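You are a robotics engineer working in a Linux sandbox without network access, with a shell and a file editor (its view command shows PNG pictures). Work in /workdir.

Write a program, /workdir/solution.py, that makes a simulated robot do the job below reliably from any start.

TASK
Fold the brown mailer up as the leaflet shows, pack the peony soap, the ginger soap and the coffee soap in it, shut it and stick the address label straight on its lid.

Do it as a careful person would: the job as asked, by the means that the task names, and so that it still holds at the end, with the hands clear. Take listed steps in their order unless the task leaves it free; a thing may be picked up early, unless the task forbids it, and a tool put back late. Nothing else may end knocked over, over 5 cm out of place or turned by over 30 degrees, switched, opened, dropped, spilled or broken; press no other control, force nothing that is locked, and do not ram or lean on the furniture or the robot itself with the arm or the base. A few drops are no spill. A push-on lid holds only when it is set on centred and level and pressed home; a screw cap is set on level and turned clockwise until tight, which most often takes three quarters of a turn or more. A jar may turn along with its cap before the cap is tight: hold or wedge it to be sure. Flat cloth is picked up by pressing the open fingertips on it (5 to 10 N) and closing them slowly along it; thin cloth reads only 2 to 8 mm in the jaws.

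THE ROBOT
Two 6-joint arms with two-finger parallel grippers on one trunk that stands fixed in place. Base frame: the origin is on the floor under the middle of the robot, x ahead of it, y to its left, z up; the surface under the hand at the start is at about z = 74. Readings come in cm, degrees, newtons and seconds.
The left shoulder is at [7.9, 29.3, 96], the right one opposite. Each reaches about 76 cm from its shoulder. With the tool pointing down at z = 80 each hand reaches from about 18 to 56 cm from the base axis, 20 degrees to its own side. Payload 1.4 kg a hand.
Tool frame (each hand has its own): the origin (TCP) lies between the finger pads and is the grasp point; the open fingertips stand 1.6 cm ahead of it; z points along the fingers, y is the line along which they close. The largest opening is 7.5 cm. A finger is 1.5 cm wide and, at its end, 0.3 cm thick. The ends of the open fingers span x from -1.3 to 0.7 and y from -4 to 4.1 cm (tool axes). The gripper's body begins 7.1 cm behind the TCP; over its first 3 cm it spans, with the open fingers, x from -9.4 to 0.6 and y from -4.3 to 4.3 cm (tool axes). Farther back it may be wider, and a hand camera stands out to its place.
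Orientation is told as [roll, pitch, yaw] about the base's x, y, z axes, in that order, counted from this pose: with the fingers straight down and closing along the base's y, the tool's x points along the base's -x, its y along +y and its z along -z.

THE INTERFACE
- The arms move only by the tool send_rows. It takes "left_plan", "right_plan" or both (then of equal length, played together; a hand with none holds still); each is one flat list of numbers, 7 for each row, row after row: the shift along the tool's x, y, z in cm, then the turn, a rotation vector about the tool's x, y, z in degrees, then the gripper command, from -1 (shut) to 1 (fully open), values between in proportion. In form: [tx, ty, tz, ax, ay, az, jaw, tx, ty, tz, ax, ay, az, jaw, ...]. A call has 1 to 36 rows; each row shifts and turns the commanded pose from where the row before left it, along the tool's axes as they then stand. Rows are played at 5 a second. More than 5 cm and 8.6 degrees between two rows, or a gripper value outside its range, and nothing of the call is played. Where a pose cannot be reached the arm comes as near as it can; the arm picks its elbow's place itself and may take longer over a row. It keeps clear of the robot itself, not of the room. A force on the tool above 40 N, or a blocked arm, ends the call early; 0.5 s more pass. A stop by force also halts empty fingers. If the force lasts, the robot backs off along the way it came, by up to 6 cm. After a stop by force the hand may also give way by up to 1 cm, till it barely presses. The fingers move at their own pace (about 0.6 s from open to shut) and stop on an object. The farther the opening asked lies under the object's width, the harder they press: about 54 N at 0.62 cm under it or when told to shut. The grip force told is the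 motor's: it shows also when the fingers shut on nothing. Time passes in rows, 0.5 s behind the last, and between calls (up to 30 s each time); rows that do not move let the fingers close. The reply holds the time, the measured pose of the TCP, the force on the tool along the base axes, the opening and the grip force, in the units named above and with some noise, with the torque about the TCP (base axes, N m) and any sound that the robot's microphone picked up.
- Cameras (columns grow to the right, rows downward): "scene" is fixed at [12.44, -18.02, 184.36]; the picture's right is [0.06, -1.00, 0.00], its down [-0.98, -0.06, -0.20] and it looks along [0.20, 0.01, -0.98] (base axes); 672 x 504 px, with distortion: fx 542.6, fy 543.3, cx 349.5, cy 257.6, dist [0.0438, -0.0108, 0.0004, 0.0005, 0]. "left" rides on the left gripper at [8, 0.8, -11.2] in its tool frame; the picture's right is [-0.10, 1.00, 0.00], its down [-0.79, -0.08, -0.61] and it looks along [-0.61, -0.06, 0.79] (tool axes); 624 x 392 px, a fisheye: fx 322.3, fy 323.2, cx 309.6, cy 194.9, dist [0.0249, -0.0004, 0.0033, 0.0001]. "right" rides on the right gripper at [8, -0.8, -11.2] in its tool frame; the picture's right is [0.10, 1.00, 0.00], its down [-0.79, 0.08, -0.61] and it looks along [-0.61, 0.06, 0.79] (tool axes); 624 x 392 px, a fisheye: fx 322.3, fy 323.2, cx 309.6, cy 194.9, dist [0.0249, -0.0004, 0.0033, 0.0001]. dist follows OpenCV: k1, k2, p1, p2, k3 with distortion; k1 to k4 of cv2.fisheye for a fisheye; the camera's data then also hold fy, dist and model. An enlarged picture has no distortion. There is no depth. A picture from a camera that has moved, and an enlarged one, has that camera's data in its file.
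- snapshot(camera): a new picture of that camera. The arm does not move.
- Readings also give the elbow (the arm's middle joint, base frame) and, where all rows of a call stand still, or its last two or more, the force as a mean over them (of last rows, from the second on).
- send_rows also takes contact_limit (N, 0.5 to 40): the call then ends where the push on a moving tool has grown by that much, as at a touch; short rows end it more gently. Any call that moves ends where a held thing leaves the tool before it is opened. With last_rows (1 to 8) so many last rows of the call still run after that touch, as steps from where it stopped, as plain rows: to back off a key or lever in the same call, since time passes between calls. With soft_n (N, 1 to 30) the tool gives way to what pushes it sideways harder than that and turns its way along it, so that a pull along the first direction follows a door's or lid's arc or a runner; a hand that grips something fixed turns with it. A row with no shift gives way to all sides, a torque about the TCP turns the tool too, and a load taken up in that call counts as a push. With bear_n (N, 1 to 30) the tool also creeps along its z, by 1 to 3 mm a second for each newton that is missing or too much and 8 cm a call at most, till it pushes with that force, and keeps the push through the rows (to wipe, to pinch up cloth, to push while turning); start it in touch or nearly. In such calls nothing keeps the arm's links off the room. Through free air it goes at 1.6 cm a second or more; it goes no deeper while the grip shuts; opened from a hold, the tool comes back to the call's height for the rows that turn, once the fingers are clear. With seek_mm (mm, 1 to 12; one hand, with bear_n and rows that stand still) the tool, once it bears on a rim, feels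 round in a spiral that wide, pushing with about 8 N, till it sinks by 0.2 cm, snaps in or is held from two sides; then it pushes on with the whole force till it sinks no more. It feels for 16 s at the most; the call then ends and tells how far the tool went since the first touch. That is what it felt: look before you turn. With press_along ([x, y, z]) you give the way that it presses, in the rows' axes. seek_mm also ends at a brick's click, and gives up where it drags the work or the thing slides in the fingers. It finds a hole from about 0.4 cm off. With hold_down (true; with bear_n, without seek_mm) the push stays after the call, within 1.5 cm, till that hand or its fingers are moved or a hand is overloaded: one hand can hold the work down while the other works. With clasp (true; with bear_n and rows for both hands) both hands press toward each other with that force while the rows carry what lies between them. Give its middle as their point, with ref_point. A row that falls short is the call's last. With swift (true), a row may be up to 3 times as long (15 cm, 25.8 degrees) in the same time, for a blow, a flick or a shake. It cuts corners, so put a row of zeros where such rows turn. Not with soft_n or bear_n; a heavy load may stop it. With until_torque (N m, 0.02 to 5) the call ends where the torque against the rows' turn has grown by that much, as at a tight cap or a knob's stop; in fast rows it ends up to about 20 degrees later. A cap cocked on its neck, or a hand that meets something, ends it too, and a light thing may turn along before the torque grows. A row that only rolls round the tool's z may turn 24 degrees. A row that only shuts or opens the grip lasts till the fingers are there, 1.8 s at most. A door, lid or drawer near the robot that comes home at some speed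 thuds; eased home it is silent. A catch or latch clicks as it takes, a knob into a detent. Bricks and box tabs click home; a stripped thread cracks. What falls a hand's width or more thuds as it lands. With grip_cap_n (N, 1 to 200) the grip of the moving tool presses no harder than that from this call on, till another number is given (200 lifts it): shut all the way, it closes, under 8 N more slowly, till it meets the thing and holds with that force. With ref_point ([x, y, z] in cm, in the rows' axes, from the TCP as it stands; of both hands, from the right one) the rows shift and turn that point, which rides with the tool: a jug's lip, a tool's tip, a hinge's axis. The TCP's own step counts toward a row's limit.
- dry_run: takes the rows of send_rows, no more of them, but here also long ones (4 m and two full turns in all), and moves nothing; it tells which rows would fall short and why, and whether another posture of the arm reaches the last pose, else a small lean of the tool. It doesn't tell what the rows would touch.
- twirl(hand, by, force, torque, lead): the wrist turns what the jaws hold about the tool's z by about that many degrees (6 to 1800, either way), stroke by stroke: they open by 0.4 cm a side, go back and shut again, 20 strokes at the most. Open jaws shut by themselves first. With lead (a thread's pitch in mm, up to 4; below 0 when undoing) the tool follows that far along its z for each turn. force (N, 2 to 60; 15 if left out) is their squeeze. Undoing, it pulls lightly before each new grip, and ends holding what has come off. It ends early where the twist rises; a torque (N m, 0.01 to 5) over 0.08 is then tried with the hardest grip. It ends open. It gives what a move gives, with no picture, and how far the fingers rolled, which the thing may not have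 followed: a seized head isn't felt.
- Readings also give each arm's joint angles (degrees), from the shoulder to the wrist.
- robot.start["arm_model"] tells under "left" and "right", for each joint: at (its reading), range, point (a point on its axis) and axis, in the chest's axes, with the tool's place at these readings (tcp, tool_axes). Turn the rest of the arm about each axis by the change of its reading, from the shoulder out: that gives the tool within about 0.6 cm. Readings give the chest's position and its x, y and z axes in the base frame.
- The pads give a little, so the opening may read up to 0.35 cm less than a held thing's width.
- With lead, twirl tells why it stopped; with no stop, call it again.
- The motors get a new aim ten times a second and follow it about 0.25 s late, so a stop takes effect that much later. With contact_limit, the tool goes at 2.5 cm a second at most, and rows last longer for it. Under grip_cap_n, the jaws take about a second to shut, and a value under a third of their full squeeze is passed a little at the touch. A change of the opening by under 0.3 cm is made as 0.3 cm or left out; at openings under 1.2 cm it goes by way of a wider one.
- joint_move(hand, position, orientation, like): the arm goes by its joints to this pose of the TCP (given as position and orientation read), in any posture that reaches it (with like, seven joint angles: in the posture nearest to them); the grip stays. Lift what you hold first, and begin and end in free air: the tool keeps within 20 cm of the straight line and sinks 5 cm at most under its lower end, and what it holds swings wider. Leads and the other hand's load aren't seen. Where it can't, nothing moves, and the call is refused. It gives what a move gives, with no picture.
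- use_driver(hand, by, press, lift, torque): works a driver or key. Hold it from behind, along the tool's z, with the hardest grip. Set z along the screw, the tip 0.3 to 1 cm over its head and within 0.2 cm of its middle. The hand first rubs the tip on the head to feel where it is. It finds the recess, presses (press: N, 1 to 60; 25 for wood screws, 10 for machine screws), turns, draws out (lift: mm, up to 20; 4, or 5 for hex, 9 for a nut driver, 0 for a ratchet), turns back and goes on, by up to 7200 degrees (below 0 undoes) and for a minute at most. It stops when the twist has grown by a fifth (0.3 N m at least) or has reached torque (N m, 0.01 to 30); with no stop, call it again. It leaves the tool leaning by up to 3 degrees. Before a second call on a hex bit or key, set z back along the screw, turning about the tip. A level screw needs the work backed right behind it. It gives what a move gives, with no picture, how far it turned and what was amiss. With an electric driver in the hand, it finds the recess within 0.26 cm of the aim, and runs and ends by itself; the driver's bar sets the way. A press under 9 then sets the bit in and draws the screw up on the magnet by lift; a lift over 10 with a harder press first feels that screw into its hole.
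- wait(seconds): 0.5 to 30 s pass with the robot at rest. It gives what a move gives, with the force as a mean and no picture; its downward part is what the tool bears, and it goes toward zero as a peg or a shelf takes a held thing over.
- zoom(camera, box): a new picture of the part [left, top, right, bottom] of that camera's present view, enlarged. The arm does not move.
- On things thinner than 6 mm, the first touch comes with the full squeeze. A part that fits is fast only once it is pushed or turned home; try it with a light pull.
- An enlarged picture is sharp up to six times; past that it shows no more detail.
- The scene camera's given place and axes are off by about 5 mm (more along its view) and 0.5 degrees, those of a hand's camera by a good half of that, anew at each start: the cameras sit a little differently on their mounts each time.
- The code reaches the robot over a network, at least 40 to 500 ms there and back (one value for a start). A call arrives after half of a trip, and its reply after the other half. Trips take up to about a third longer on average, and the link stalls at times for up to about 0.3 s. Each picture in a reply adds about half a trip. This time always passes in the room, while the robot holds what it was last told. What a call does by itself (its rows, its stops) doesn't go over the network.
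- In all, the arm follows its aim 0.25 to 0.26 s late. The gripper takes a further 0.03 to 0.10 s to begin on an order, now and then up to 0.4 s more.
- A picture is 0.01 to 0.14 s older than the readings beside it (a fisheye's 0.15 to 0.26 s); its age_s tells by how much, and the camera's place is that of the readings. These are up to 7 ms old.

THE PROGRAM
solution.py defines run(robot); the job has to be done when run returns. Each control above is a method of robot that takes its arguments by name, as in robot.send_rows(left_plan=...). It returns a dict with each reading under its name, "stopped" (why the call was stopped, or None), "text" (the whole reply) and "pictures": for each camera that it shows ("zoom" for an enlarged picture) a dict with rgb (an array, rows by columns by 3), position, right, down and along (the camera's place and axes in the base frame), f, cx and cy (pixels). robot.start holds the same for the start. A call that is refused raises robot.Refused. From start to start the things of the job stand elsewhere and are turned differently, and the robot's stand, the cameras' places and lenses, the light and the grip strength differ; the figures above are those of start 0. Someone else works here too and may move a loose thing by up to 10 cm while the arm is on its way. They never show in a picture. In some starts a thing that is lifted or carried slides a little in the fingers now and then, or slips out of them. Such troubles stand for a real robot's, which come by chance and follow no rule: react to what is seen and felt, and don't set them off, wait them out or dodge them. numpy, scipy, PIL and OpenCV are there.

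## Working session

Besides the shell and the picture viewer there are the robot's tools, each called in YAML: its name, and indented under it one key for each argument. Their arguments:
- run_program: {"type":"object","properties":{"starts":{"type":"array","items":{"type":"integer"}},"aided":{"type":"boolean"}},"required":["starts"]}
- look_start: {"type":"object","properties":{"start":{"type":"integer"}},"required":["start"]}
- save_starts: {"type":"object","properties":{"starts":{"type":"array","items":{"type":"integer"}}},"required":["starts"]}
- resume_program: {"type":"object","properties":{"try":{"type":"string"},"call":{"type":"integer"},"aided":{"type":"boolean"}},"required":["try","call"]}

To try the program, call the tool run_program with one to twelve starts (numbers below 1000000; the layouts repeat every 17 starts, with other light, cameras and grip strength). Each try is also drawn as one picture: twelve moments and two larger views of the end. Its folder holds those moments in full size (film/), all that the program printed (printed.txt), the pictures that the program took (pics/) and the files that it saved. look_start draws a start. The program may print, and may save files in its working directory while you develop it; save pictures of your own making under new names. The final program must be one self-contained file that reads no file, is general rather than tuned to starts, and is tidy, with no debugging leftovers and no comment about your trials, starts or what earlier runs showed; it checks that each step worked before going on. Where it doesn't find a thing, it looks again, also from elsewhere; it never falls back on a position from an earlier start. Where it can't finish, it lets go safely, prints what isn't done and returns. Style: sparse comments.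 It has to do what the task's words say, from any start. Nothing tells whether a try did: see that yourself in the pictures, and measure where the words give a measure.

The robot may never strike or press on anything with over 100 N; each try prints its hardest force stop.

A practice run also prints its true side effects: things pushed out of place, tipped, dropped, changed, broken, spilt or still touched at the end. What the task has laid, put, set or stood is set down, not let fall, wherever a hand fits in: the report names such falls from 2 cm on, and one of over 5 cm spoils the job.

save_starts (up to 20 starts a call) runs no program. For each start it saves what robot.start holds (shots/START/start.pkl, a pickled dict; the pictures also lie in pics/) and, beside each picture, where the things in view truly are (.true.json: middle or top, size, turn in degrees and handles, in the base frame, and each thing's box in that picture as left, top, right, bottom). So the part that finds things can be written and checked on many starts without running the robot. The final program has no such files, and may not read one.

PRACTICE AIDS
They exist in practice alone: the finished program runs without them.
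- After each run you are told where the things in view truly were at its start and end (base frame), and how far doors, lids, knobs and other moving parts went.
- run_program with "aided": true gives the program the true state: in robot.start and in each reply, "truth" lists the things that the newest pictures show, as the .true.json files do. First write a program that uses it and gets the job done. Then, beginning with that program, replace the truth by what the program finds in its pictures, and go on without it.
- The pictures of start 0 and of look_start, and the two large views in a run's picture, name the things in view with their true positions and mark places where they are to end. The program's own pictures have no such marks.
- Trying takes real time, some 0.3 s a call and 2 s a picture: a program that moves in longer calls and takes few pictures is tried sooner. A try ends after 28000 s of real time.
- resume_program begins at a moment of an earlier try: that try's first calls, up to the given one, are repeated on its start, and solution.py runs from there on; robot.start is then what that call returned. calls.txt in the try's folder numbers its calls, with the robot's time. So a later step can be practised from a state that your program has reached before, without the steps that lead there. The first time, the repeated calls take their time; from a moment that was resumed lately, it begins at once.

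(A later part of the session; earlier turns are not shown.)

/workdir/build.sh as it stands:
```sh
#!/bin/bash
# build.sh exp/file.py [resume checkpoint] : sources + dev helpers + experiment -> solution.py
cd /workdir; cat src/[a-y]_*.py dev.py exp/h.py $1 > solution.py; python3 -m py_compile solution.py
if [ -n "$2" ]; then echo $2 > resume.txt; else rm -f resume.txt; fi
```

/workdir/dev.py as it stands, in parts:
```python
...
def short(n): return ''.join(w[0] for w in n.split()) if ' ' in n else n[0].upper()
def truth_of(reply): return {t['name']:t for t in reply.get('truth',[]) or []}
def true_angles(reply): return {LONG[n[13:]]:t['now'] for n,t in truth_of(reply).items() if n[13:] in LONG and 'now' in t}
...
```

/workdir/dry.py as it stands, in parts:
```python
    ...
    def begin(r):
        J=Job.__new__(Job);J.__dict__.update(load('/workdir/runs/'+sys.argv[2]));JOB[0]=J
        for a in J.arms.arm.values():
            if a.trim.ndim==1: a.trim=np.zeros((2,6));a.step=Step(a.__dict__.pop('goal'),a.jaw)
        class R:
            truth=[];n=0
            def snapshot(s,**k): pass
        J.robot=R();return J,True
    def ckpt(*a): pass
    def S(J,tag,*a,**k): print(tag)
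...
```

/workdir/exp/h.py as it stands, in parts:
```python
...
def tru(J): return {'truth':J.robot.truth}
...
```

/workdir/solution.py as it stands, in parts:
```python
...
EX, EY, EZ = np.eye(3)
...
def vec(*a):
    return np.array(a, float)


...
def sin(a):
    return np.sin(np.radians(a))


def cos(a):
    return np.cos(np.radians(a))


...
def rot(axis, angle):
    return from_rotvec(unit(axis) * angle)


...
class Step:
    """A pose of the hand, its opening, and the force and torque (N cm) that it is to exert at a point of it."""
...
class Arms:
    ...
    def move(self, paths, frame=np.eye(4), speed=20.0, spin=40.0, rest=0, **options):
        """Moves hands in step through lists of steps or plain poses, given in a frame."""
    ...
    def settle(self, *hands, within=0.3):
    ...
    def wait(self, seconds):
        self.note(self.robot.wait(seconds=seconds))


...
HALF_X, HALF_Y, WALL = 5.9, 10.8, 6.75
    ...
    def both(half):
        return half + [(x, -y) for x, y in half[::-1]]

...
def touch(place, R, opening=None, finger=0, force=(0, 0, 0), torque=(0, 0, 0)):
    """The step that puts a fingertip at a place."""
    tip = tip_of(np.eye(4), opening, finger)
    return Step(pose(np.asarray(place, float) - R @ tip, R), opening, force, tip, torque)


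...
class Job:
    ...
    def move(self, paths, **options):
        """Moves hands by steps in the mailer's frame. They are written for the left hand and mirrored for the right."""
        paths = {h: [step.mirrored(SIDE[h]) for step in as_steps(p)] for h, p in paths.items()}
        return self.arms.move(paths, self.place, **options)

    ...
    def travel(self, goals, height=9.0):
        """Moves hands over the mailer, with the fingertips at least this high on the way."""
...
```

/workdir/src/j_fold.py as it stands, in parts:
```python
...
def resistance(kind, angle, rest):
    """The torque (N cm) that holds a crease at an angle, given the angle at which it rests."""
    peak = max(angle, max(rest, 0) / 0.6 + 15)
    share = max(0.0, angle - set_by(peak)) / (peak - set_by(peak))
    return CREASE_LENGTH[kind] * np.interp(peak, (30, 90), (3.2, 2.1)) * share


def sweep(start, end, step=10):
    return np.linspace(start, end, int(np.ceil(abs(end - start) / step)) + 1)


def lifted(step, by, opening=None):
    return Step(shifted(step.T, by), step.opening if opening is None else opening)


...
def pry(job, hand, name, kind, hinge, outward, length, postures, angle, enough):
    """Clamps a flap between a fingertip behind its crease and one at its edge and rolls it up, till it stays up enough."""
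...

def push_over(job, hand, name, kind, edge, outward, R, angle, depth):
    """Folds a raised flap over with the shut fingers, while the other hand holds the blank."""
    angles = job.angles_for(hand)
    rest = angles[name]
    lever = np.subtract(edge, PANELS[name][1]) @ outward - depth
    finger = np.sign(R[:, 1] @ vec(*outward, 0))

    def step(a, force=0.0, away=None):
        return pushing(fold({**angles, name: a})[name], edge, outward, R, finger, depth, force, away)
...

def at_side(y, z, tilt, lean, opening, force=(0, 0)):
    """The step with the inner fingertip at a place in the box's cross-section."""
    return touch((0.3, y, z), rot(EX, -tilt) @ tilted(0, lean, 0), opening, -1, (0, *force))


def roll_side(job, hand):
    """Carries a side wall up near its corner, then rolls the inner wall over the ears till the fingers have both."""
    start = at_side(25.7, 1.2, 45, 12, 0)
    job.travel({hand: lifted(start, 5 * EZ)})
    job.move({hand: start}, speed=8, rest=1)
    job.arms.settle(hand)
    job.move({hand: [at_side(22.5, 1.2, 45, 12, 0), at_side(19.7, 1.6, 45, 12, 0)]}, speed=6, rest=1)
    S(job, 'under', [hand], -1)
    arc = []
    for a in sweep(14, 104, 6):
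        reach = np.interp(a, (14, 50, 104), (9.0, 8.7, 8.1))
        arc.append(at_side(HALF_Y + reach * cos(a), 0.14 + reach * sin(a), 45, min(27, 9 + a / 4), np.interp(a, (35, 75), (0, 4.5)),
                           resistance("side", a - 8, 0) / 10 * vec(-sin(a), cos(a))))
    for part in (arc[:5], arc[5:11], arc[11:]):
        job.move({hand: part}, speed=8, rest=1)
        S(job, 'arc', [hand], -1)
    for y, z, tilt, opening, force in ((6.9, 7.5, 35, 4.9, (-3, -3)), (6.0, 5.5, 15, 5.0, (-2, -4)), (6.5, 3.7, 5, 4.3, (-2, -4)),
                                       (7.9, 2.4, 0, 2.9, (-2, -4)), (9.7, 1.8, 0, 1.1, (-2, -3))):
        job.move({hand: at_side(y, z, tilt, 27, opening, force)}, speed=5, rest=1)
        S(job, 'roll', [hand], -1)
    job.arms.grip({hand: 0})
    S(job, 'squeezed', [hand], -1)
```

View /workdir/runs/038_start10/film.png

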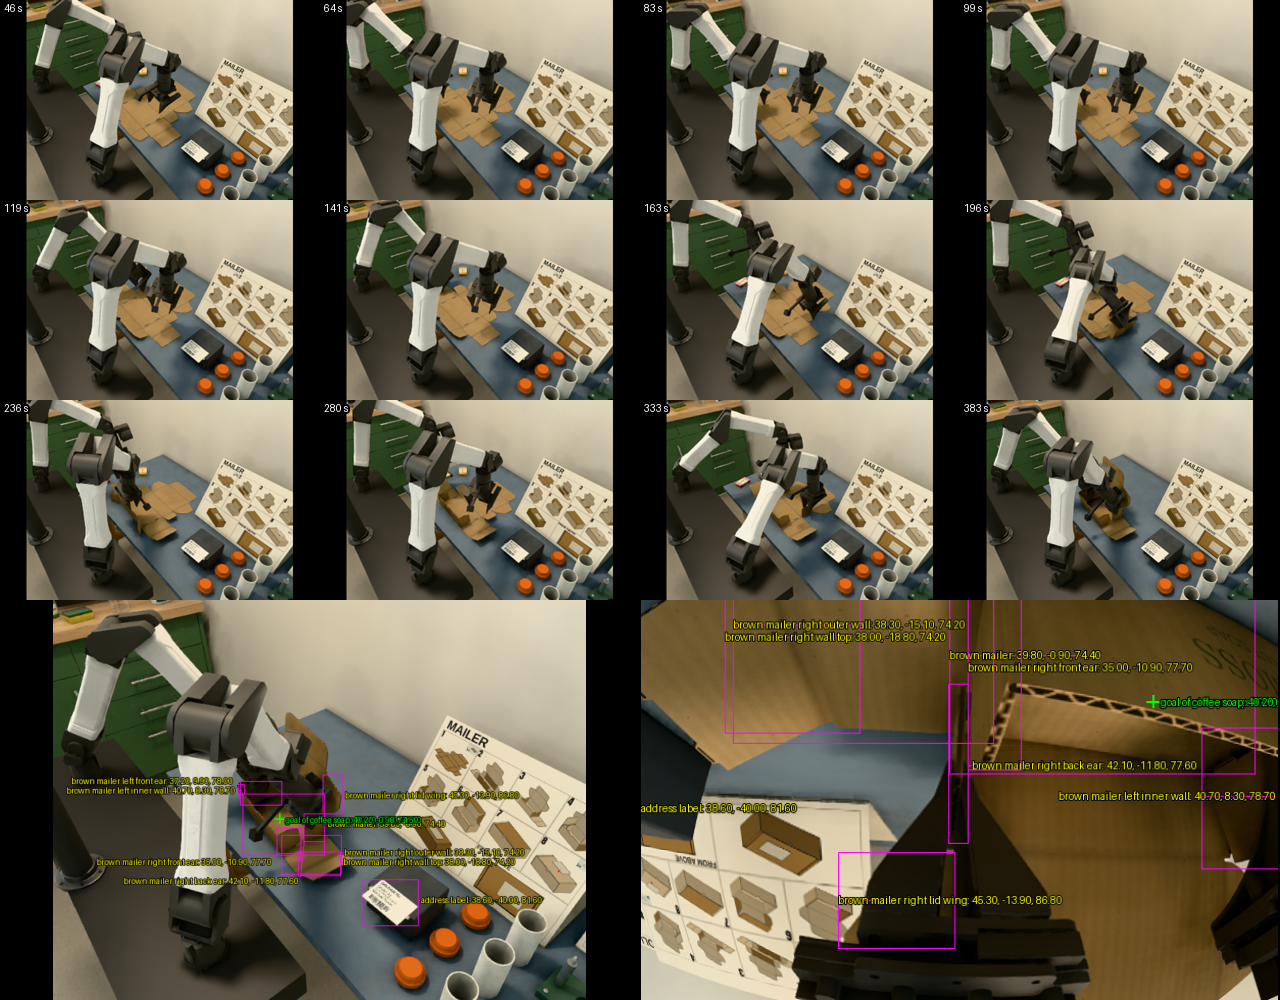

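```bash
cd /workdir; cat runs/038_start10/printed.txt | tail -50; diff runs/038_start10/solution.py solution.py | head -150
```

```text
  look100  [115 139] [38.7  -0.55] -1.2 
  look103  [113 123] [38.93 -0.51] -0.9 
rolled r[ 8.2 10.6 0.4] e[-0.4 -0. -0.1][-1. 2. -0.] x[ 0. -0. -10.] w4.8 g12 M[-0.2 -0.6] 1 li32 rbe56 
  look110  [120 131] [38.64 -1.06] -0.2 
  look112  [102 117] [38.59 -1.11] -0.3 
rolled r[-0.4 18.5 0.6] e[-0.4 0. 0.1][-1. 1. 1.] x[ 1. -1. -10.] w5.6 g12 M[ 0. -0.5] 0 rbe23 ri52 rt3 
again r[-0.5 18.5 1.1] e[-0.5 -0.2 0.3][0. 1. 0.] x[ 1. 1. -13.] w5.0 g8 M[-0.1 -0.7] 0 ri71 
  look119  [152 173] [38.36 -1.41] 0.4 
== pried call 120
over l[-0.2 7. 2.9] e[1.1 0.5 1. ][ 1. -4. 1.] x[ 3. -2. -15.] w5.0 M[1. 0.2] -4 F146 lfe-23 rfe-23 
more l[0.4 7. 1.7] e[ 1.7 0.5 -0.2][ 2. -5. 1.] x[ 2. 2. -15.] w5.0 M[1. 0.2] -4 F161 lfe-75 rfe-75 
  look136  [448 588] [39.47 -1.02] -4.2 
frontf M[-0.1 -0.2] 0 lfe-36 rfe-36 ri33 
over l[-5.9 7.6 4. ] e[-0.9 0.4 0. ][ 2. 0. -0.] x[-3. -0. 5.] w0.0 g43 r[-6.5 5.4 4.3] e[-0.4 -0.1 -0.2][-0. 1. -2.] x[ 0. 1. -8.] w0.3 g60 M[-0.4 -0. ] 1 F88 lfe172 
  look147  [210 279] [39.03 -0.78] -2.9 lfe95/93
fearf M[-0. -0.2] -0 lfe93 
over l[-6.1 5.9 4.1] e[-0.1 0.4 -0.4][ 1. -1. -0.] x[-1. 0. -5.] w0.3 g60 r[-5.4 7.2 4.1] e[-0.4 0. 0.2][0. 1. 0.] x[-3. -1. -3.] w0.0 g41 M[ 0.1 -0.3] -0 F86 rfe172 
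  look158  [227 279] [39.01 -0.98] -3.3 
fearf M[ 0.1 -0.1] 0 rfe92 
over l[8.5 6.8 0.7] e[-0.2 -0. -0.4][ 1. -1. -1.] x[-2. 1. 1.] w5.0 M[ 0.1 -0.1] 0 F84 lbe172 
  look171  [215 244] [38.88 -0.92] -3.7 lbe94/91
earf M[ 0.1 -0.2] 1 lbe91 
over r[8.2 6.7 0.6] e[-0.5 -0.1 -0.6][-0. 1. -0.] x[ 1. -1. -4.] w5.0 M[ 0.1 -0.2] 1 rbe172 
  look183  [255 298] [38.79 -0.9 ] -3.4 
earf M[ 0.2 -0.2] 0 rbe90 
== ears call 183
raised r[ 6.9 10.5 4. ] e[-0.2 -0. -0.6][-0. 0. 0.] x[-0. 1. -9.] w0.2 g60 M[ 0.2 -0.2] -1 B29 
over l[ 7.5 10.1 4.5] e[ 0. -0.4 -0.2][ 1. -2. -0.] x[ 2. 0. -15.] w0.2 g60 M[ 0.2 -0.2] -1 rbe86 
raised l[ 4.8 10.3 4.3] e[-0.2 -0.2 -0.5][ 1. -2. -0.] x[ -1. 1. -12.] w0.2 g60 M[ 0.2 -0.2] -1 B58 
over r[ 5.2 10.5 4.6] e[-0.1 -0. -0.3][-0. 0. -1.] x[ 3. 1. -18.] w0.2 g60 M[ 0.3 -0.2] -1 rbe89 
raised r[ 2.5 10.3 3.6] e[-0.5 -0.2 -0.4][ 0. 1. -0.] x[ 1. 1. -13.] w0.2 g60 M[ 0.3 -0.2] -1 B87 
  look200  [219 291] [39.01 -1.14] -3.8 
alone r[ 2.3 10. 3.6] e[-0.5 -0.2 -0.4][ 0. 1. -0.] x[ 1. 1. -13.] w0.2 g60 M[0.1 0. ] -0  
== back call 200
under l[ 0.4 20.3 1.9] e[0.1 0.4 0.2][ 1. -2. -0.] x[-0. -1. 0.] w0.0 g41 M[ 0.2 -0. ] -0 li46 lo3 lt4 
arc l[-0. 17.9 6.1] e[-0.3 -0. 0.5][ 0. -2. -1.] x[-0. -1. 1.] w0.4 M[ 0. -0.2] 1 li49 lo28 lt6 
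arc l[-0.3 12.6 9.4] e[-0.6 -0.6 1. ][-1. -2. -2.] x[ 1. -3. -1.] w4.3 M[ 0. -0.2] 1 li55 lo60 
arc l[-0.2 8.1 9.1] e[-0.5 -0.7 0.9][-1. -2. -2.] x[-0. -2. -2.] w4.3 M[ 0. -0.2] -0 lo88 
roll l[-0.1 7. 8. ] e[-0.4 0. 0. ][ 1. -2. -1.] x[-2. -1. -1.] w4.8 M[ 0. -0.2] -0 li70 lo90 lt13 
roll l[-0.4 6.3 5.2] e[-0.7 0.1 -0.9][ 1. -1. -2.] x[-3. 1. 1.] w4.8 M[ 0. -0.2] -0 li108 
roll l[-1.2 6.8 2.4] e[-1.5 0.1 -1.8][ 1. 2. -2.] x[-3. 0. 1.] w4.1 M[ 0. -0.2] 1 lfe90 li136 lt9 
  !! 211 |stopped in row 3 (left hand): the held thing left the tool; the commanded pose is now the measured one
roll l[-1.5 8.3 0.2] e[0. 0. 0.][0. 0. 0.] x[ 0. -0. -1.] w2.6 M[-0.1 -0.2] 1 li128 lt36 |stopped in row 3 (left hand): the held thing left the tool; the commanded pose is now the measured one
  !! 212 |stopped in row 4 (left hand): the held thing left the tool; the commanded pose is now the measured one
roll l[-1.3 9.8 0.2] e[0. 0. 0.][0. 0. 0.] x[ 0. -0. -1.] w1.1 M[ 0. -0.3] 1 li122 lt58 |stopped in row 4 (left hand): the held thing left the tool; the commanded pose is now the measured one
squeezed l[-1.2 9.9 0.2] e[ 0.1 -0. 0. ][-0. -0. 0.] x[ 0. 0. -0.] w0.8 g60 M[ 0. -0.3] 1  
== squeezed call 213
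down l[-1.8 10.2 -0. ] e[-2.1 0.3 -1.9][ 0. 4. -0.] x[ -2. 1. -15.] w0.8 g60 M[ 0. -0.3] 1  
open M[0.8 0.3] -2 tilt1 z74.4 li115 lt45 rw-2 
open M[0.8 0.3] -2 tilt1 z74.4  
442a443
>                 idle = {h: self[h].step for h in HANDS if h not in rows}
444a446,450
>                 if "left the tool" in reply["text"]:
>                     left = fine[first + min(int(ended.group(1)), len(part)) - 1:]
>                     return self.play({h: [idle[h] if h in idle else row[h][1] for row in left] for h in HANDS}, **options)
>                 if idle:
>                     self.play({h: [step] * 2 for h, step in idle.items()})
970c976
< STIFFNESS = {"front": 0.8, "back": 2.4, "outer": 0.9, "lid": 0.5, "tuck": 0.48, "ear": 0.165, "wing": 0.27, "inner": 0.29}
---
> CREASE_LENGTH = {"front": 21, "back": 21, "lid": 19.5, "tuck": 18.4, "side": 11.6, "wing": 10.5, "ear": 6.25}
979c985,988
<     return STIFFNESS[kind] * max(0.0, angle - max(rest, set_by(angle)))
---
>     """The torque (N cm) that holds a crease at an angle, given the angle at which it rests."""
>     peak = max(angle, max(rest, 0) / 0.6 + 15)
>     share = max(0.0, angle - set_by(peak)) / (peak - set_by(peak))
>     return CREASE_LENGTH[kind] * np.interp(peak, (30, 90), (3.2, 2.1)) * share
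1018,1019c1027,1028
< def pry(job, hand, name, hinge, outward, length, postures, angle, enough):
<     """Clamps a flap between a fingertip in its crease and one beyond its edge and rolls it up, till it stays up enough."""
---
> def pry(job, hand, name, kind, hinge, outward, length, postures, angle, enough):
>     """Clamps a flap between a fingertip behind its crease and one at its edge and rolls it up, till it stays up enough."""
1021a1031,1032
>     clamp, press = max(10, 1.8 * resistance(kind, 15, 0) / length), vec(0, 0, -17)
>     span, behind = min(OPEN, length + 1.2), 0.4
1023,1025c1034,1042
<     def rolled(R, a, opening=None):
<         step = touch(hinge, rot(axis, a - 2) @ R, opening or length - 0.3, inner, (0, 0, -12))
<         step.opening -= 0 if opening else 0.3 + min(a / 10, 1)
---
>     def planted(opening, roll, share):
>         """The outer fingertip stands on the table, and the inner one bears a share of the push."""
>         step = touch(hinge * (1, 1, 0) + (length + 0.92) * outward, rot(axis, roll) @ R, opening, -inner)
>         return Step(step.T, opening, press * (0.5 + share), tip_of(np.eye(4), opening, inner * (2 * share - 1)))
> 
>     def rolled(R, a):
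>         step = touch(hinge - behind * outward, rot(axis, a - 2) @ R, length + behind - 0.3 - a / 150, inner, press,
>                      resistance(kind, a, rest) * axis)
>         step.opening -= np.interp(a, (20, 40), (0.4, 1.0))
1027a1045
>     rest = job.angles[own(hand, name)]
1030,1031d1047
<     down = touch(hinge - 0.35 * outward, rot(axis, -2.3) @ R, min(OPEN, length + 1.2), inner)
<     rest = job.angles[own(hand, name)]
1034a1051
>         down = planted(span, -2.3, 0.4)
1037,1039c1054,1066
<         land(job, {hand: Step(down.T, down.opening, (0, 0, -12))})
<         job.move({hand: Step(down.T, length - 0.4, (0, 0, -12))}, rest=5, grip_cap_n=20)
<         job.move({hand: [rolled(R, a) for a in turns]}, grip_cap_n=13)
---
>         land(job, {hand: down})
>         job.move({hand: [planted(span - x, -2.3, 0.4) for x in (0.4, 0.8, 1.2)]}, rest=4, grip_cap_n=clamp)
>         S(job, 'drawn', [hand], -inner)
>         if span < length + 1.2:
>             job.move({hand: [planted(span - 1.2, -8, 0)] * 2 + [planted(span - x, -8, 0) for x in (0.8, 0.4, 0, 0)]})
>             S(job, 'spanned', [hand], -inner)
>             job.move({hand: planted(span, -2.3, 0.7)}, spin=15, rest=1)
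>         job.track.place = job.place @ pose(((job.tip(hand, -inner) - hinge) @ outward - 0.12 - length) * outward * (1, SIDE[hand], 1))
>         job.move({hand: rolled(R, 0)}, rest=3)
>         S(job, 'clamp', [hand], inner)
>         job.move({hand: [rolled(R, a) for a in turns[:9]]})
>         S(job, 'rolled', [hand], inner)
>         job.move({hand: [rolled(R, a) for a in turns[9:]]})
1041,1044d1067
<         if set_by(rest + angle) < enough:
<             again = [rolled(R, a, OPEN) for a in (turns[-1], turns[-1], 3)] + [rolled(R, a) for a in (3, 3, 3, *turns[4:])]
<             job.move({hand: again})
<             S(job, 'again', [hand], inner)
1046c1069
<         job.move({hand: [free, touch(hinge + 2 * EZ, rot(axis, 25) @ R, OPEN, inner), lifted(down, 7 * EZ, OPEN)]},
---
>         job.move({hand: [free, touch(hinge + 2 * EZ, rot(axis, 25) @ R, OPEN, inner), touch(hinge + 7 * EZ, R, OPEN, inner)]},
1055c1078
<     pry(job, hand, "left inner", (0, INNER_Y), (0, 1), INNER_END - INNER_Y, [tilted(0, a, 0) for a in (10, 18, 26)], 55, 28)
---
>     pry(job, hand, "left top", "side", (0, TOP_Y), (0, 1), INNER_END - TOP_Y, [tilted(0, a, 0) for a in (10, 18, 26)], 62, 12)
1059c1082
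<     pry(job, hand, "left back ear", (8.6, EAR_Y), (0, 1), EAR_END - EAR_Y, [tilted(0, a, 0) for a in (15, 22, 28)], 55, 14)
---
>     pry(job, hand, "left back ear", "ear", (8.6, EAR_Y), (0, 1), EAR_END - EAR_Y, [tilted(0, a, 0) for a in (15, 22, 28)], 55, 14)
1063c1086
<     pry(job, hand, "front", (-HALF_X, 6), (-1, 0), WALL, [tilted(-90, a, -90) for a in (12, 20, 27)], 48, 14)
---
>     pry(job, hand, "front", "front", (-HALF_X, 6), (-1, 0), WALL, [tilted(-90, a, -90) for a in (12, 20, 27)], 48, 14)
1075a1099,1104
>     def bracing(push):
>         brace = hold.placed(np.eye(4))
>         brace.load[:2] -= 0.8 * push.load[:2] * (1, -1)
>         return brace
> 
>     hold = job.arms[OTHER[hand]].step.placed(inv(job.place)).mirrored(SIDE[OTHER[hand]])
1081c1110
<     job.move({hand: arc}, speed=8, rest=1)
---
>     job.move({hand: arc, OTHER[hand]: [bracing(s) for s in arc]}, speed=8, rest=1)
1180c1209
<     start = at_side(25.4, 1.9, 45, 12, 0)
---
>     start = at_side(25.7, 1.2, 45, 12, 0)
1184c1213
<     job.move({hand: [at_side(22.5, 1.7, 45, 12, 0), at_side(19.9, 1.7, 45, 12, 0)]}, speed=6, rest=1)
---
>     job.move({hand: [at_side(22.5, 1.2, 45, 12, 0), at_side(19.7, 1.6, 45, 12, 0)]}, speed=6, rest=1)
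1188c1217
<         reach = np.interp(a, (14, 50, 104), (9.2, 8.9, 8.3))
---
>         reach = np.interp(a, (14, 50, 104), (9.0, 8.7, 8.1))
1190c1219
<                            resistance("outer", a - 14, 0) / 10 * vec(-sin(a), cos(a))))
---
>                            resistance("side", a - 8, 0) / 10 * vec(-sin(a), cos(a))))
1194,1195c1223,1224
<     for y, z, tilt, opening, force in ((6.9, 8.0, 35, 4.9, (-3, -4)), (6.2, 6.1, 15, 4.8, (-3, -7)), (6.7, 4.2, 5, 4.1, (-3, -10)),
<                                        (8.0, 2.7, 0, 2.8, (-2, -16)), (9.7, 1.9, 0, 1.1, (-2, -14))):
---
>     for y, z, tilt, opening, force in ((6.9, 7.5, 35, 4.9, (-3, -3)), (6.0, 5.5, 15, 5.0, (-2, -4)), (6.5, 3.7, 5, 4.3, (-2, -4)),
>                                        (7.9, 2.4, 0, 2.9, (-2, -4)), (9.7, 1.8, 0, 1.1, (-2, -3))):
1312,1332d1340
< def ears(J):
<     J.travel({'left':touch((-12,8,9),tilted(-90,25,-90),0)})
<     fold_front(J,'left');J.travel({h:PARK for h in HANDS});after(J,'frontf',{'front':88,'left front ear':-36,'right front ear':-36},*HANDS)
<     for h in HANDS:
<         o=OTHER[h]
<         hold_front(J,o);fold_front_ear(J,h);let_go_front(J,o)
<         J.travel({h:PARK,o:PARK});after(J,'fearf',{h+' front ear':90},h)
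<     for h in HANDS:
<         o=OTHER[h]
<         fold_back_ear(J,h)
<         J.travel({h:PARK,o:PARK});after(J,'earf',{h+' back ear':90},h)
< def first_side(J):
<     raise_back(J)
<     J.travel({'left':touch((-1,19,11),tilted(-30,27,-40),0)})
<     J.track.may_have_moved(.4,1.5);J.look('left');S(J,'alone',['right'])
<     if 'DRY' not in globals() and true_angles(tru(J)).get('back',85)<70: return
<     ckpt(J,'back')
<     roll_side(J,'left')
<     ckpt(J,'squeezed')
<     J.move({'left':at_side(10.4,1.9,0,27,0,(0,-22))},rest=2);S(J,'down',['left'],-1)
<     J.move({'left':at_side(10.4,1.9,0,27,0)});J.move({'left':at_side(8,1.9,0,27,3)},rest=3);S(J,'open',[]);J.arms.wait(1);S(J,'open',[])
1336d1343
<     pry_front(J,'left')
1338,1339c1345
<         pry_back_ear(J,h)
<         pry_side(J,h)
---
>         pry_side(J,h);S(J,'done',[])
```

```bash
cd /workdir; cat off.py; cat dry.py; python3 - <<'E'
import cv2,numpy as np
a=cv2.imread('start0/pics/000_left.png');b=cv2.imread('runs/038_start10/pics/209_left.png')
a=np.clip((a/255.)**.5*255,0,255).astype(np.uint8);b=np.clip((b/255.)**.5*255,0,255).astype(np.uint8)
cv2.imwrite('/tmp/a.png',cv2.resize(np.vstack([a,b]),None,fx=1.5,fy=1.5))
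E
ls runs/038_start10/film
```

```text
import glob,pickle
for _f in sorted(glob.glob('/workdir/src/[a-y]_*.py'))+['/workdir/dev.py']: exec(compile(open(_f).read(),_f,'exec'))
class FakeRobot:
    def __init__(s,i): s.start=pickle.load(open(f'/workdir/shots/{i}/start.pkl','rb'))
# offline dry run: python3 dry.py exp/x.py checkpoint ; checks reach and clearance of every move
import sys
exec(open('/workdir/off.py').read());exec(open('/workdir/exp/h.py').read())
from scipy.spatial import ConvexHull
PTS={}
for n,p in PANELS.items():
    o=np.array(p[3]);g=np.mgrid[o[:,0].min():o[:,0].max()+.01:.5,o[:,1].min():o[:,1].max()+.01:.5].reshape(2,-1).T
    g=g[[cv2.pointPolygonTest(np.float32(o),tuple(x),False)>=0 for x in g]]
    e=np.vstack([np.linspace(a,b,int(norm(b-a)/.25)+2) for a,b in zip(o,np.roll(o,-1,0))])
    g=np.vstack([g,e]);PTS[n]=np.c_[g,np.full(len(g),CARD/2)]
PN=['tipA','rootA','tipB','rootB','body','wrist','stick','cam']
def clearance(T,w,hand,angles,skip=()):
    F=fold(angles);out={}
    for pn,part in zip(PN,hand_parts(hand,max(w,0))):
        eq=ConvexHull(part).equations
        out['table',pn]=apply(T,part)[:,2].min()
        for n in NAMES:
            if n in skip: continue
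            P=apply(inv(T)@F[n],PTS[n]);out[n,pn]=(P@eq[:,:3].T+eq[:,3]).max(1).min()-CARD/2
    return out
def draw(items,angles,path,k=9):
    ims=[];F=fold(angles)
    for V in (np.array([[0,-1,0],[-1,0,0]]),np.array([[0,-1,0],[0,0,-1]]),np.array([[1,0,0],[0,0,-1]])):
        im=np.full((46*k,56*k,3),255,np.uint8);c=vec(28,26 if V[1,0] else 40);px=lambda P:np.int32((P@V.T+c)*k)
        for n in NAMES: cv2.polylines(im,[px(apply(F[n],[(x,y,CARD/2) for x,y in PANELS[n][3]]))],1,(30,90,160))
        for (T,w,h),col in zip(items,[(200,0,0),(0,140,0),(0,0,200),(0,0,0)]*3):
            for p in hand_parts(h,w): cv2.polylines(im,[cv2.convexHull(px(apply(T,p)))],1,col)
        ims.append(im)
    cv2.imwrite(path,np.hstack(ims))
DIRS=unit(np.random.RandomState(0).randn(3000,3))
def hand_gap(P):
    hi=np.array([(p@DIRS.T).max(0) for p in P[0]]);lo=np.array([(p@DIRS.T).min(0) for p in P[1]])
    return (lo[None]-hi[:,None]).max(2).min()
def dry_play(s,steps,**o):
    J=JOB[0];line=[]
    for h,st in steps.items():
        a=s[h];rows=a.rows(st);m=min(a.margin(x.T) for x in st);worst={}
        for x in st[::max(1,len(st)//8)]+st[-1:]:
            for k,v in clearance(inv(J.place)@x.T,x.opening,h,J.angles).items():
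                if v<(1.0 if not k[1].startswith('tip') else -.1) and not (k[0]=='table' and v>.3): worst[k]=min(v,worst.get(k,9))
        a.aim,a.step,a.want,a.way=rows[-1];a.read=a.reading_for(a.step.T,0.);a.q=a.kin.solve(a.read)[0];a.width=max(a.step.opening,0)
        line.append(f"{h[0]} n{len(st)} m{m:.0f}"+('!!' if m<3 else '')+' '+' '.join(f'{short(k[0])}/{k[1]}:{v:.1f}' for k,v in sorted(worst.items(),key=lambda kv:kv[1])[:5]))
    P=[np.vstack([apply(s[h].goal,p) for p in hand_parts(h,s[h].width)]) for h in HANDS]
    d=hand_gap([[apply(s[h].goal,p) for p in hand_parts(h,s[h].width)] for h in HANDS])
    print('   ',' | '.join(line),f'hands {d:.1f}' if d<5 else '');return True
JOB=[None];DRY=True
if __name__=='__main__':
    Arms.play=dry_play;Arms.settle=lambda *a,**k:None;Arms.wait=lambda *a:None;Job.look=lambda *a,**k:[]
    def _m(J,hand,name,guess,lo,hi,*a):
        J.angles[own(hand,name)]=v={'left top':20,'front':20,'left back ear':23}.get(name,guess) if guess==0 else guess;return v
    Job.measure=_m
    def begin(r):
        J=Job.__new__(Job);J.__dict__.update(load('/workdir/runs/'+sys.argv[2]));JOB[0]=J
        for a in J.arms.arm.values():
            if a.trim.ndim==1: a.trim=np.zeros((2,6));a.step=Step(a.__dict__.pop('goal'),a.jaw)
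        class R:
            truth=[];n=0
            def snapshot(s,**k): pass
        J.robot=R();return J,True
    def ckpt(*a): pass
    def S(J,tag,*a,**k): print(tag)
    exec(open(sys.argv[1]).read());run(None)
00_46s.png
01_64s.png
02_83s.png
03_99s.png
04_119s.png
05_141s.png
06_163s.png
07_196s.png
08_236s.png
09_280s.png
10_333s.png
11_383s.png
```

View /tmp/a.png

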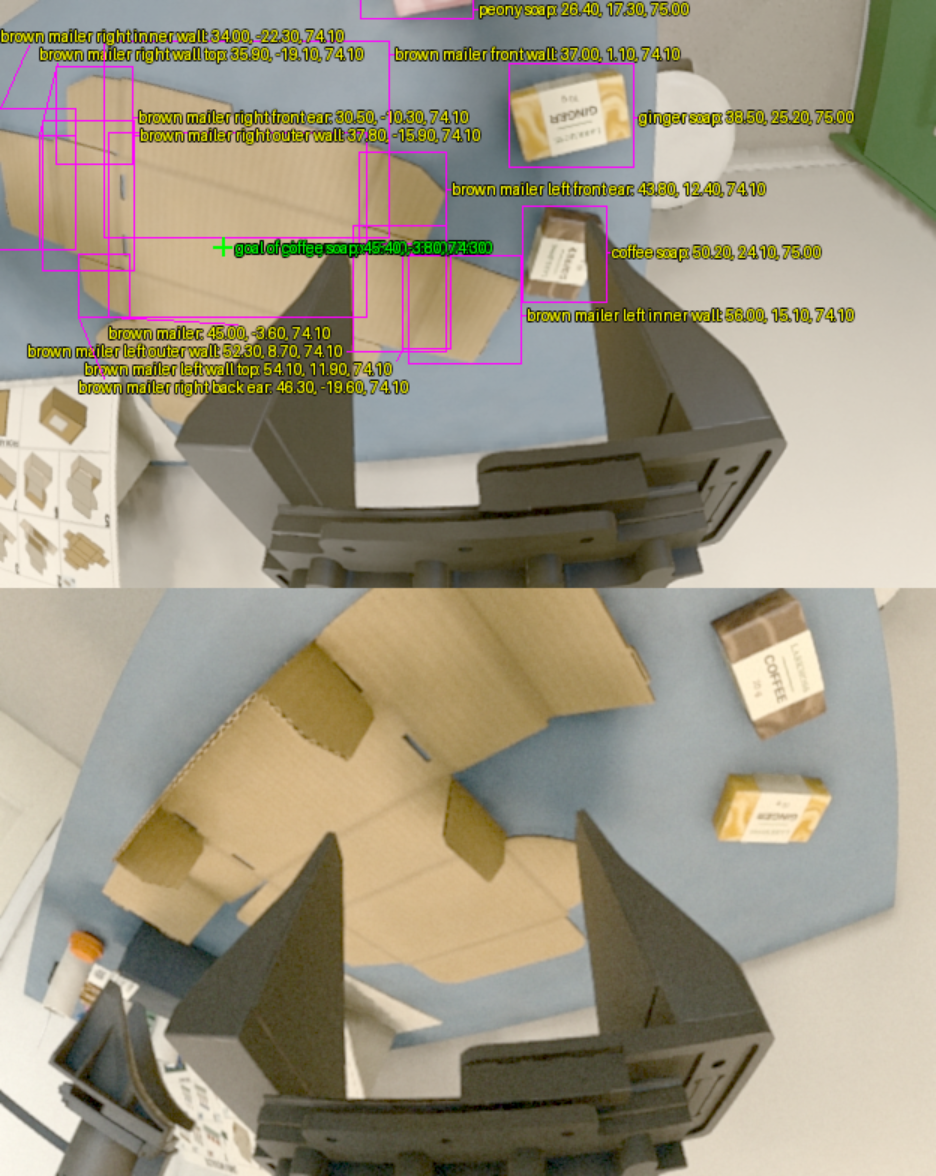

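```bash
cd /workdir; cp src/j_fold.py /workdir/j_fold_inchworm.bak; python3 - <<'E'
import re
s=open('src/j_fold.py').read()
old=open('runs/038_start10/solution.py').read()
a=old.index('def pry(job');b=old.index('def push_over(')
a2=s.index('def pry(job');b2=s.index('def push_over(')
s=s[:a2]+old[a:b]+s[b2:]
a2=s.index('def roll_side(')
s=s[:a2]+'''def roll_side(job, hand):
    """Carries a side wall up near its corner, then rolls the inner wall over the ears till the fingers have both."""
    start = at_side(25.4, 1.9, 45, 12, 0)
    job.travel({hand: lifted(start, 5 * EZ)})
    job.move({hand: start}, speed=8, rest=1)
    job.arms.settle(hand)
    job.move({hand: [at_side(22.5, 1.7, 45, 12, 0), at_side(19.9, 1.7, 45, 12, 0)]}, speed=6, rest=1)
    arc = []
    for a in sweep(14, 104, 6):
        reach = np.interp(a, (14, 50, 104), (9.2, 8.9, 8.3))
        arc.append(at_side(HALF_Y + reach * cos(a), 0.14 + reach * sin(a), 45, min(27, 9 + a / 4), np.interp(a, (35, 75), (0, 4.5)),
                           resistance("side", a - 8, 0) / 10 * vec(-sin(a), cos(a))))
    job.move({hand: arc}, speed=8, rest=1)
    S(job, 'arc', [hand], -1)
    for y, z, tilt, lean, opening, force in ((6.9, 8.0, 35, 27, 4.9, (-2, -3)), (6.2, 6.1, 15, 30, 5.0, (-2, -4)), (6.7, 4.2, 5, 34, 4.4, (-2, -4)),
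                                             (8.0, 3.0, 0, 38, 3.0, (-2, -3)), (9.5, 2.5, 0, 40, 1.5, (-1, -1))):
        job.move({hand: at_side(y, z, tilt, lean, opening, force, x=0.3 + (lean - 27) / 8)}, speed=5, rest=1)
        S(job, 'roll', [hand], -1)
'''
s=s.replace('def at_side(y, z, tilt, lean, opening, force=(0, 0)):','def at_side(y, z, tilt, lean, opening, force=(0, 0), x=0.3):').replace('touch((0.3, y, z), rot(EX','touch((x, y, z), rot(EX')
open('src/j_fold.py','w').write(s)
E
cat > exp/e22.py <<'E'
def run(robot):
    J,resumed=begin(robot)
    roll_side(J,'left')
    ckpt(J,'rolled')
    def st(z,w,f,lean=40):
        s=at_side(10.5-w/2-.12,z,0,lean,w,x=2)
        return Step(s.T,w,(0,0,-f),(0.4,0,-7))
    for z,w,f in ((2.2,1.3,0),(1.6,1.3,0),(1.1,1.3,4),(.8,1.3,12),(.7,1.3,20),(.7,1.3,28),(.7,1.0,28),(.7,0,28),(.7,0,0),(1.5,3,0)):
        J.move({'left':st(z,w,f)},speed=4,rest=2);S(J,f'p{z} {w} {f}',['left'],-1)
    J.arms.wait(1);S(J,'open',[])
E
python3 dry.py exp/e22.py 038_start10/ck_back.pkl && ./build.sh exp/e22.py 038_start10/ck_back.pkl
```

```text
    l n11 m40  
    l n5 m40  
    l n7 m40 li/tipA:-0.4 li/tipB:-0.3 li/rootA:0.1 li/rootB:0.3 
    l n17 m41 li/rootA:1.0 
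arc
    l n3 m44  
roll
    l n4 m48  
roll
    l n3 m54  
roll
    l n3 m53 lbe/rootA:0.7 lfe/rootA:0.8 
roll
    l n2 m51 lfe/rootB:0.4 lbe/rootA:0.5 lfe/rootA:0.7 lbe/rootB:0.7 
roll
    l n3 m50 lfe/rootB:0.1 lbe/rootA:0.5 lbe/rootB:0.5 lfe/rootA:0.7 
p2.2 1.3 0
    l n3 m50 lfe/rootB:0.1 lbe/rootA:0.5 lbe/rootB:0.5 lfe/rootA:0.7 lfe/body:0.9 
p1.6 1.3 0
    l n3 m50 lfe/rootB:0.1 lbe/rootA:0.5 lfe/body:0.5 lbe/rootB:0.5 lfe/rootA:0.7 
p1.1 1.3 4
    l n3 m50 lfe/rootB:0.1 lfe/body:0.3 lbe/rootA:0.5 lbe/rootB:0.5 lfe/rootA:0.6 
p0.8 1.3 12
    l n3 m50 lfe/rootB:0.1 lfe/body:0.2 lbe/rootA:0.5 lbe/rootB:0.5 lfe/rootA:0.6 
p0.7 1.3 20
    l n3 m50 lfe/rootB:0.1 lfe/body:0.2 lbe/rootA:0.5 lbe/rootB:0.5 lfe/rootA:0.6 
p0.7 1.3 28
    l n3 m50 lfe/rootB:-0.0 lfe/body:0.2 lbe/rootA:0.3 lbe/rootB:0.4 lfe/rootA:0.5 
p0.7 1.0 28
    l n3 m50 lfe/rootB:-0.5 lbe/rootA:-0.2 lbe/tipA:-0.2 lbe/tipB:-0.1 lbe/rootB:-0.1 
p0.7 0 28
    l n3 m50 lfe/rootB:-0.5 lbe/rootA:-0.2 lbe/tipA:-0.2 lbe/tipB:-0.1 lbe/rootB:-0.1 
p0.7 0 0
    l n3 m50 lfe/body:0.8 lfe/rootB:1.0 
p1.5 3 0
open
```

resume_program:
  try: "038_start10"
  call: 200
  aided: true

```text
start 10: the program ran to its end; ended at 391 s after 24 calls; force stops 2, the hardest at 40 N; side effects: parcel right back ear is still touched; parcel left inner is still touched; parcel right dust is still touched; picture: runs/041_start10/film.png
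truly, at the start (base frame, cm): brown mailer middle [37.3, -3.3, 74.1], turned -107.0 degrees; peony soap middle [35.1, 31.4, 75.0], turned -165.0 degrees; brown mailer inside top [37.7, -3.4, 74.3], turned -107.0 degrees; ginger soap middle [59.8, 26.1, 75.0], turned -124.0 degrees; coffee soap middle [49.0, 29.2, 75.0], turned -1.0 degrees; address label middle [38.6, -40.0, 81.6], turned -86.0 degrees; brown mailer right outer wall middle [33.2, -16.9, 74.1], turned to -0.0 degrees (shut 90.0, open 0.0); brown mailer front wall middle [28.4, -0.6, 74.1], turned to 0.0 degrees (shut 90.0, open 0.0); brown mailer right front ear middle [24.7, -13.2, 74.1], turned to -0.0 degrees (shut 90.0, open 0.0); brown mailer right wall top middle [32.1, -20.5, 74.1], turned to 0.0 degrees (shut 90.0, open 0.0); brown mailer back wall middle [46.2, -6.0, 74.1], turned to -0.0 degrees (shut 90.0, open 0.0); brown mailer right back ear middle [42.3, -18.5, 74.1], turned to 0.0 degrees (shut 90.0, open 0.0); brown mailer right inner wall middle [31.0, -24.0, 74.1], turned to 0.0 degrees (shut 90.0, open 0.0); brown mailer left front ear middle [32.3, 11.9, 74.1], turned to -0.0 degrees (shut 90.0, open 0.0); brown mailer left outer wall middle [41.4, 10.3, 74.1], turned to -0.0 degrees (shut 90.0, open 0.0); brown mailer right lid wing middle [51.4, -20.3, 74.1], turned to 0.0 degrees (shut 90.0, open 0.0)
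truly, at the end (base frame, cm): brown mailer middle [39.7, -1.2, 74.2], turned -97.0 degrees; peony soap middle [35.1, 31.4, 75.0], turned -165.0 degrees; brown mailer inside top [40.1, -1.3, 74.3], turned -97.0 degrees; ginger soap middle [59.8, 26.1, 75.0], turned -124.0 degrees; coffee soap middle [49.0, 29.2, 75.0], turned -1.0 degrees; address label middle [38.6, -40.0, 81.6], turned -86.0 degrees; brown mailer left inner wall middle [40.7, 8.0, 78.1], turned to 101.7 degrees (shut 90.0, open 0.0); brown mailer left outer wall middle [40.9, 9.6, 77.6], turned to 88.9 degrees (shut 90.0, open 0.0); brown mailer right back ear middle [41.9, -12.2, 77.6], turned to 86.9 degrees (shut 90.0, open 0.0); brown mailer left back ear middle [44.3, 8.8, 77.6], turned to 89.5 degrees (shut 90.0, open 0.0); brown mailer left front ear middle [37.2, 9.7, 77.7], turned to 89.3 degrees (shut 90.0, open 0.0); brown mailer left wall top middle [40.9, 9.4, 81.1], turned to 60.6 degrees (shut 90.0, open 0.0); brown mailer right front ear middle [34.8, -11.1, 77.7], turned to 91.9 degrees (shut 90.0, open 0.0); brown mailer right outer wall middle [38.0, -15.4, 74.2], turned to 0.4 degrees (shut 90.0, open 0.0); brown mailer right lid wing middle [45.2, -14.2, 86.7], turned to -2.2 degrees (shut 90.0, open 0.0); brown mailer right wall top middle [37.6, -19.1, 74.2], turned to -0.5 degrees (shut 90.0, open 0.0)
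truly, parts that move: brown mailer right outer wall turns from 90 (shut) to 0 (open) degrees: -0 at the start, -0.1 to 0.5 on the way, 0.4 at the end; brown mailer front wall turns from 90 (shut) to 0 (open) degrees: 0 at the start, -0.5 to 160.9 on the way, 83.1 at the end; brown mailer right front ear turns from 90 (shut) to 0 (open) degrees: -0 at the start, -75.4 to 172 on the way, 91.9 at the end; brown mailer right wall top turns from 90 (shut) to 0 (open) degrees: 0 at the start, -0.5 to 2.8 on the way, -0.5 at the end; brown mailer back wall turns from 90 (shut) to 0 (open) degrees: -0 at the start, -0.1 to 87.5 on the way, 87.5 at the end; brown mailer right back ear turns from 90 (shut) to 0 (open) degrees: 0 at the start, 0 to 172 on the way, 86.9 at the end; brown mailer right inner wall turns from 90 (shut) to 0 (open) degrees: 0 at the start, 0 to 70.7 on the way, 32.8 at the end; brown mailer left front ear turns from 90 (shut) to 0 (open) degrees: -0 at the start, -75.4 to 172 on the way, 89.3 at the end
arc l[-0.2 8.4 8.9] e[-0.5 -0.5 0.7][-1. -2. -2.] x[-0. -1. -1.] w4.4 M[ 0.1 -0.1] -0 lbe90 lfe92 li60 lo86 lt8 rbe90 rfe92 
roll l[-0. 6.9 8. ] e[-0.3 0. 0. ][ 1. -2. -1.] x[-2. 0. -0.] w5.0 M[ 0.1 -0.1] -0 li69 lo90 lt12 
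roll l[0.1 6.1 5.8] e[-0.5 -0.1 -0.3][ 1. -1. -2.] x[-3. 1. 1.] w5.0 M[ 0.1 -0.1] -0 li100 
roll l[0.4 6.6 3.5] e[-0.8 -0.1 -0.7][ 1. 0. -2.] x[-2. -0. -0.] w4.3 M[ 0.1 -0.1] -0 li127 lt10 
roll l[0.6 7.8 2.9] e[-1.1 -0.2 -0.1][ 1. 0. -1.] x[ 3. -2. -9.] w3.0 g3 M[ 0.1 -0.2] -0 lfe90 li134 lt18 
roll l[1.2 9.3 2.7] e[-0.7 -0.1 0.2][ 0. -1. -1.] x[ 3. -1. -8.] w1.6 g5 M[ 0.3 -0.1] -1 li126 lt44 
== rolled call 211
  !! 212 |stopped in row 3 (left hand): the held thing left the tool; the commanded pose is now the measured one
p2.2 1.3 0 l[1.9 9.7 2.5] e[-0.1 -0. 0.3][ 0. -0. -1.] x[ 3. -1. -6.] w1.2 g4 M[ 0.7 -0. ] -3 li122 lt53 rbe87 rw-2 
p1.6 1.3 0 l[2.1 9.8 2.1] e[ 0.1 -0. 0.5][ 0. -0. 0.] x[ 4. -1. -6.] w1.2 g4 M[ 0.7 -0. ] -3 lt54 
p1.1 1.3 4 l[2.2 9.8 1.4] e[0.2 0. 0.3][-0. -1. 0.] x[ 2. -1. -7.] w1.2 g3 M[ 0.7 -0. ] -3  
p0.8 1.3 12 l[2.1 9.8 1.2] e[ 0.1 -0. 0.4][-0. -1. 0.] x[ 4. -1. -15.] w1.2 M[ 0.7 -0. ] -3 li116 lt61 
p0.7 1.3 20 l[ 1.9 10. 0.9] e[-0.1 0.2 0.2][ 0. -0. 0.] x[ 5. -1. -21.] w1.2 M[ 0.7 -0. ] -3 li109 lt70 
p0.7 1.3 28 l[ 1.5 10.3 0.4] e[-0.5 0.5 -0.3][1. 1. 0.] x[ 5. -1. -26.] w1.2 M[ 0.7 -0. ] -3  
p0.7 1.0 28 l[ 1.5 10.4 0.4] e[-0.5 0.5 -0.3][1. 1. 0.] x[ 5. -0. -26.] w1.1 g12 M[ 0.7 -0. ] -3  
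  !! 220 |stopped in row 1 (left hand): the force on the tool passed its limit at 40 N (the readings are from after the stop); the commanded pose is now the measured one
p0.7 0 28 l[ 2.3 10.2 1.2] e[0. 0. 0.][ 0. -0. -0.] x[-0. 0. -0.] w0.9 g60 M[ 0.7 -0. ] -3  
p0.7 0 0 l[ 2.2 10. 1.2] e[0.2 0.1 0.5][ 1. -1. -0.] x[ 2. -1. -5.] w0.9 g59 M[ 0.7 -0. ] -3  
p1.5 3 0 l[2.1 8.3 1.3] e[ 0.1 -0.6 -0.2][-1. -0. 0.] x[-3. 1. 5.] w3.0 M[ 0.7 -0. ] -3 li101 lt61 
open M[ 0.7 -0. ] -3
```

```bash
cd /workdir; python3 - <<'E'
s=open('src/j_fold.py').read()
a=s.index("    for y, z, tilt, lean, opening, force in ((6.9")
s=s[:a]+'''    for y, z, tilt, lean, opening, force in ((6.9, 8.0, 35, 27, 4.9, (-2, -3)), (6.2, 6.1, 15, 32, 5.0, (-2, -4)), (6.7, 4.2, 5, 38, 4.4, (-2, -4)),
                                             (8.0, 3.1, 0, 44, 3.0, (-2, -3)), (9.5, 2.6, 0, 46, 1.5, (-1, -1))):
        job.move({hand: at_side(y, z, tilt, lean, opening, force, x=0.3 + (lean - 27) / 8)}, speed=5, rest=1)
        S(job, 'roll', [hand], -1)
'''
open('src/j_fold.py','w').write(s)
E
cat > exp/e22.py <<'E'
def P(J):
    t=truth_of(tru(J));a=true_angles(tru(J))
    print('     ',' '.join(f"{short(k)}{a[k]:.1f}" for k in ('left outer','left top','left inner','left front ear','left back ear','front','back') if k in a),[t[n]['centre'] for n in t if n.endswith(('left inner wall',))])
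def run(robot):
    J,resumed=begin(robot)
    roll_side(J,'left')
    def st(z,w,f,lean=46):
        s=at_side(10.75-w/2-.12,z,0,lean,w,x=2.7)
        return Step(s.T,w,(0,0,-f),(0.4,0,-7))
    for z,w,f in ((2.0,1.3,5),(1.8,1.3,14),(1.6,1.3,20),(1.5,1.3,24),(1.5,1.3,28),(1.5,.9,28),(1.5,.9,10),(2.5,3,0)):
        J.move({'left':st(z,w,f)},speed=4,rest=2);S(J,f'p{z} {w} {f}',['left'],-1)
        if 'DRY' not in globals(): P(J)
        if f==28 and w>1 and 'DRY' not in globals(): J.robot.snapshot(camera='right');J.robot.zoom(camera='right',box=[420,60,624,260])
    J.move({'left':at_side(6,9,0,30,6)},rest=2);J.arms.wait(1);S(J,'open',[])
E
python3 dry.py exp/e22.py 038_start10/ck_back.pkl | tail -22 && ./build.sh exp/e22.py 038_start10/ck_back.pkl
```

```text
    l n3 m49 lbe/rootA:0.5 lfe/rootA:0.8 
roll
    l n2 m47 lfe/rootB:0.4 lbe/rootA:0.5 lfe/rootA:0.7 lbe/rootB:0.7 
roll
    l n3 m46 lfe/rootB:-0.1 lbe/rootB:0.3 lfe/body:0.7 lbe/rootA:0.7 lfe/rootA:0.9 
p2.0 1.3 5
    l n3 m46 lfe/rootB:-0.1 lbe/rootB:0.3 lfe/body:0.6 lbe/rootA:0.7 lfe/rootA:0.9 
p1.8 1.3 14
    l n3 m46 lfe/rootB:-0.1 lbe/rootB:0.3 lfe/body:0.5 lbe/rootA:0.7 lfe/rootA:0.9 
p1.6 1.3 20
    l n3 m46 lfe/rootB:-0.1 lbe/rootB:0.3 lfe/body:0.4 lbe/rootA:0.7 lfe/rootA:0.9 
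p1.5 1.3 24
    l n3 m46 lfe/rootB:-0.1 lbe/rootB:0.3 lfe/body:0.4 lbe/rootA:0.7 lfe/rootA:0.9 
p1.5 1.3 28
    l n3 m46 lfe/rootB:-0.3 lbe/rootB:0.1 lfe/body:0.4 lbe/rootA:0.5 lfe/rootA:0.7 
p1.5 0.9 28
    l n3 m46 lfe/rootB:-0.3 lbe/rootB:0.1 lfe/body:0.4 lbe/rootA:0.5 lfe/rootA:0.7 
p1.5 0.9 10
    l n4 m46 lfe/rootB:0.2 lbe/rootB:0.6 lfe/body:0.7 
p2.5 3 0
    l n4 m54  
open
```

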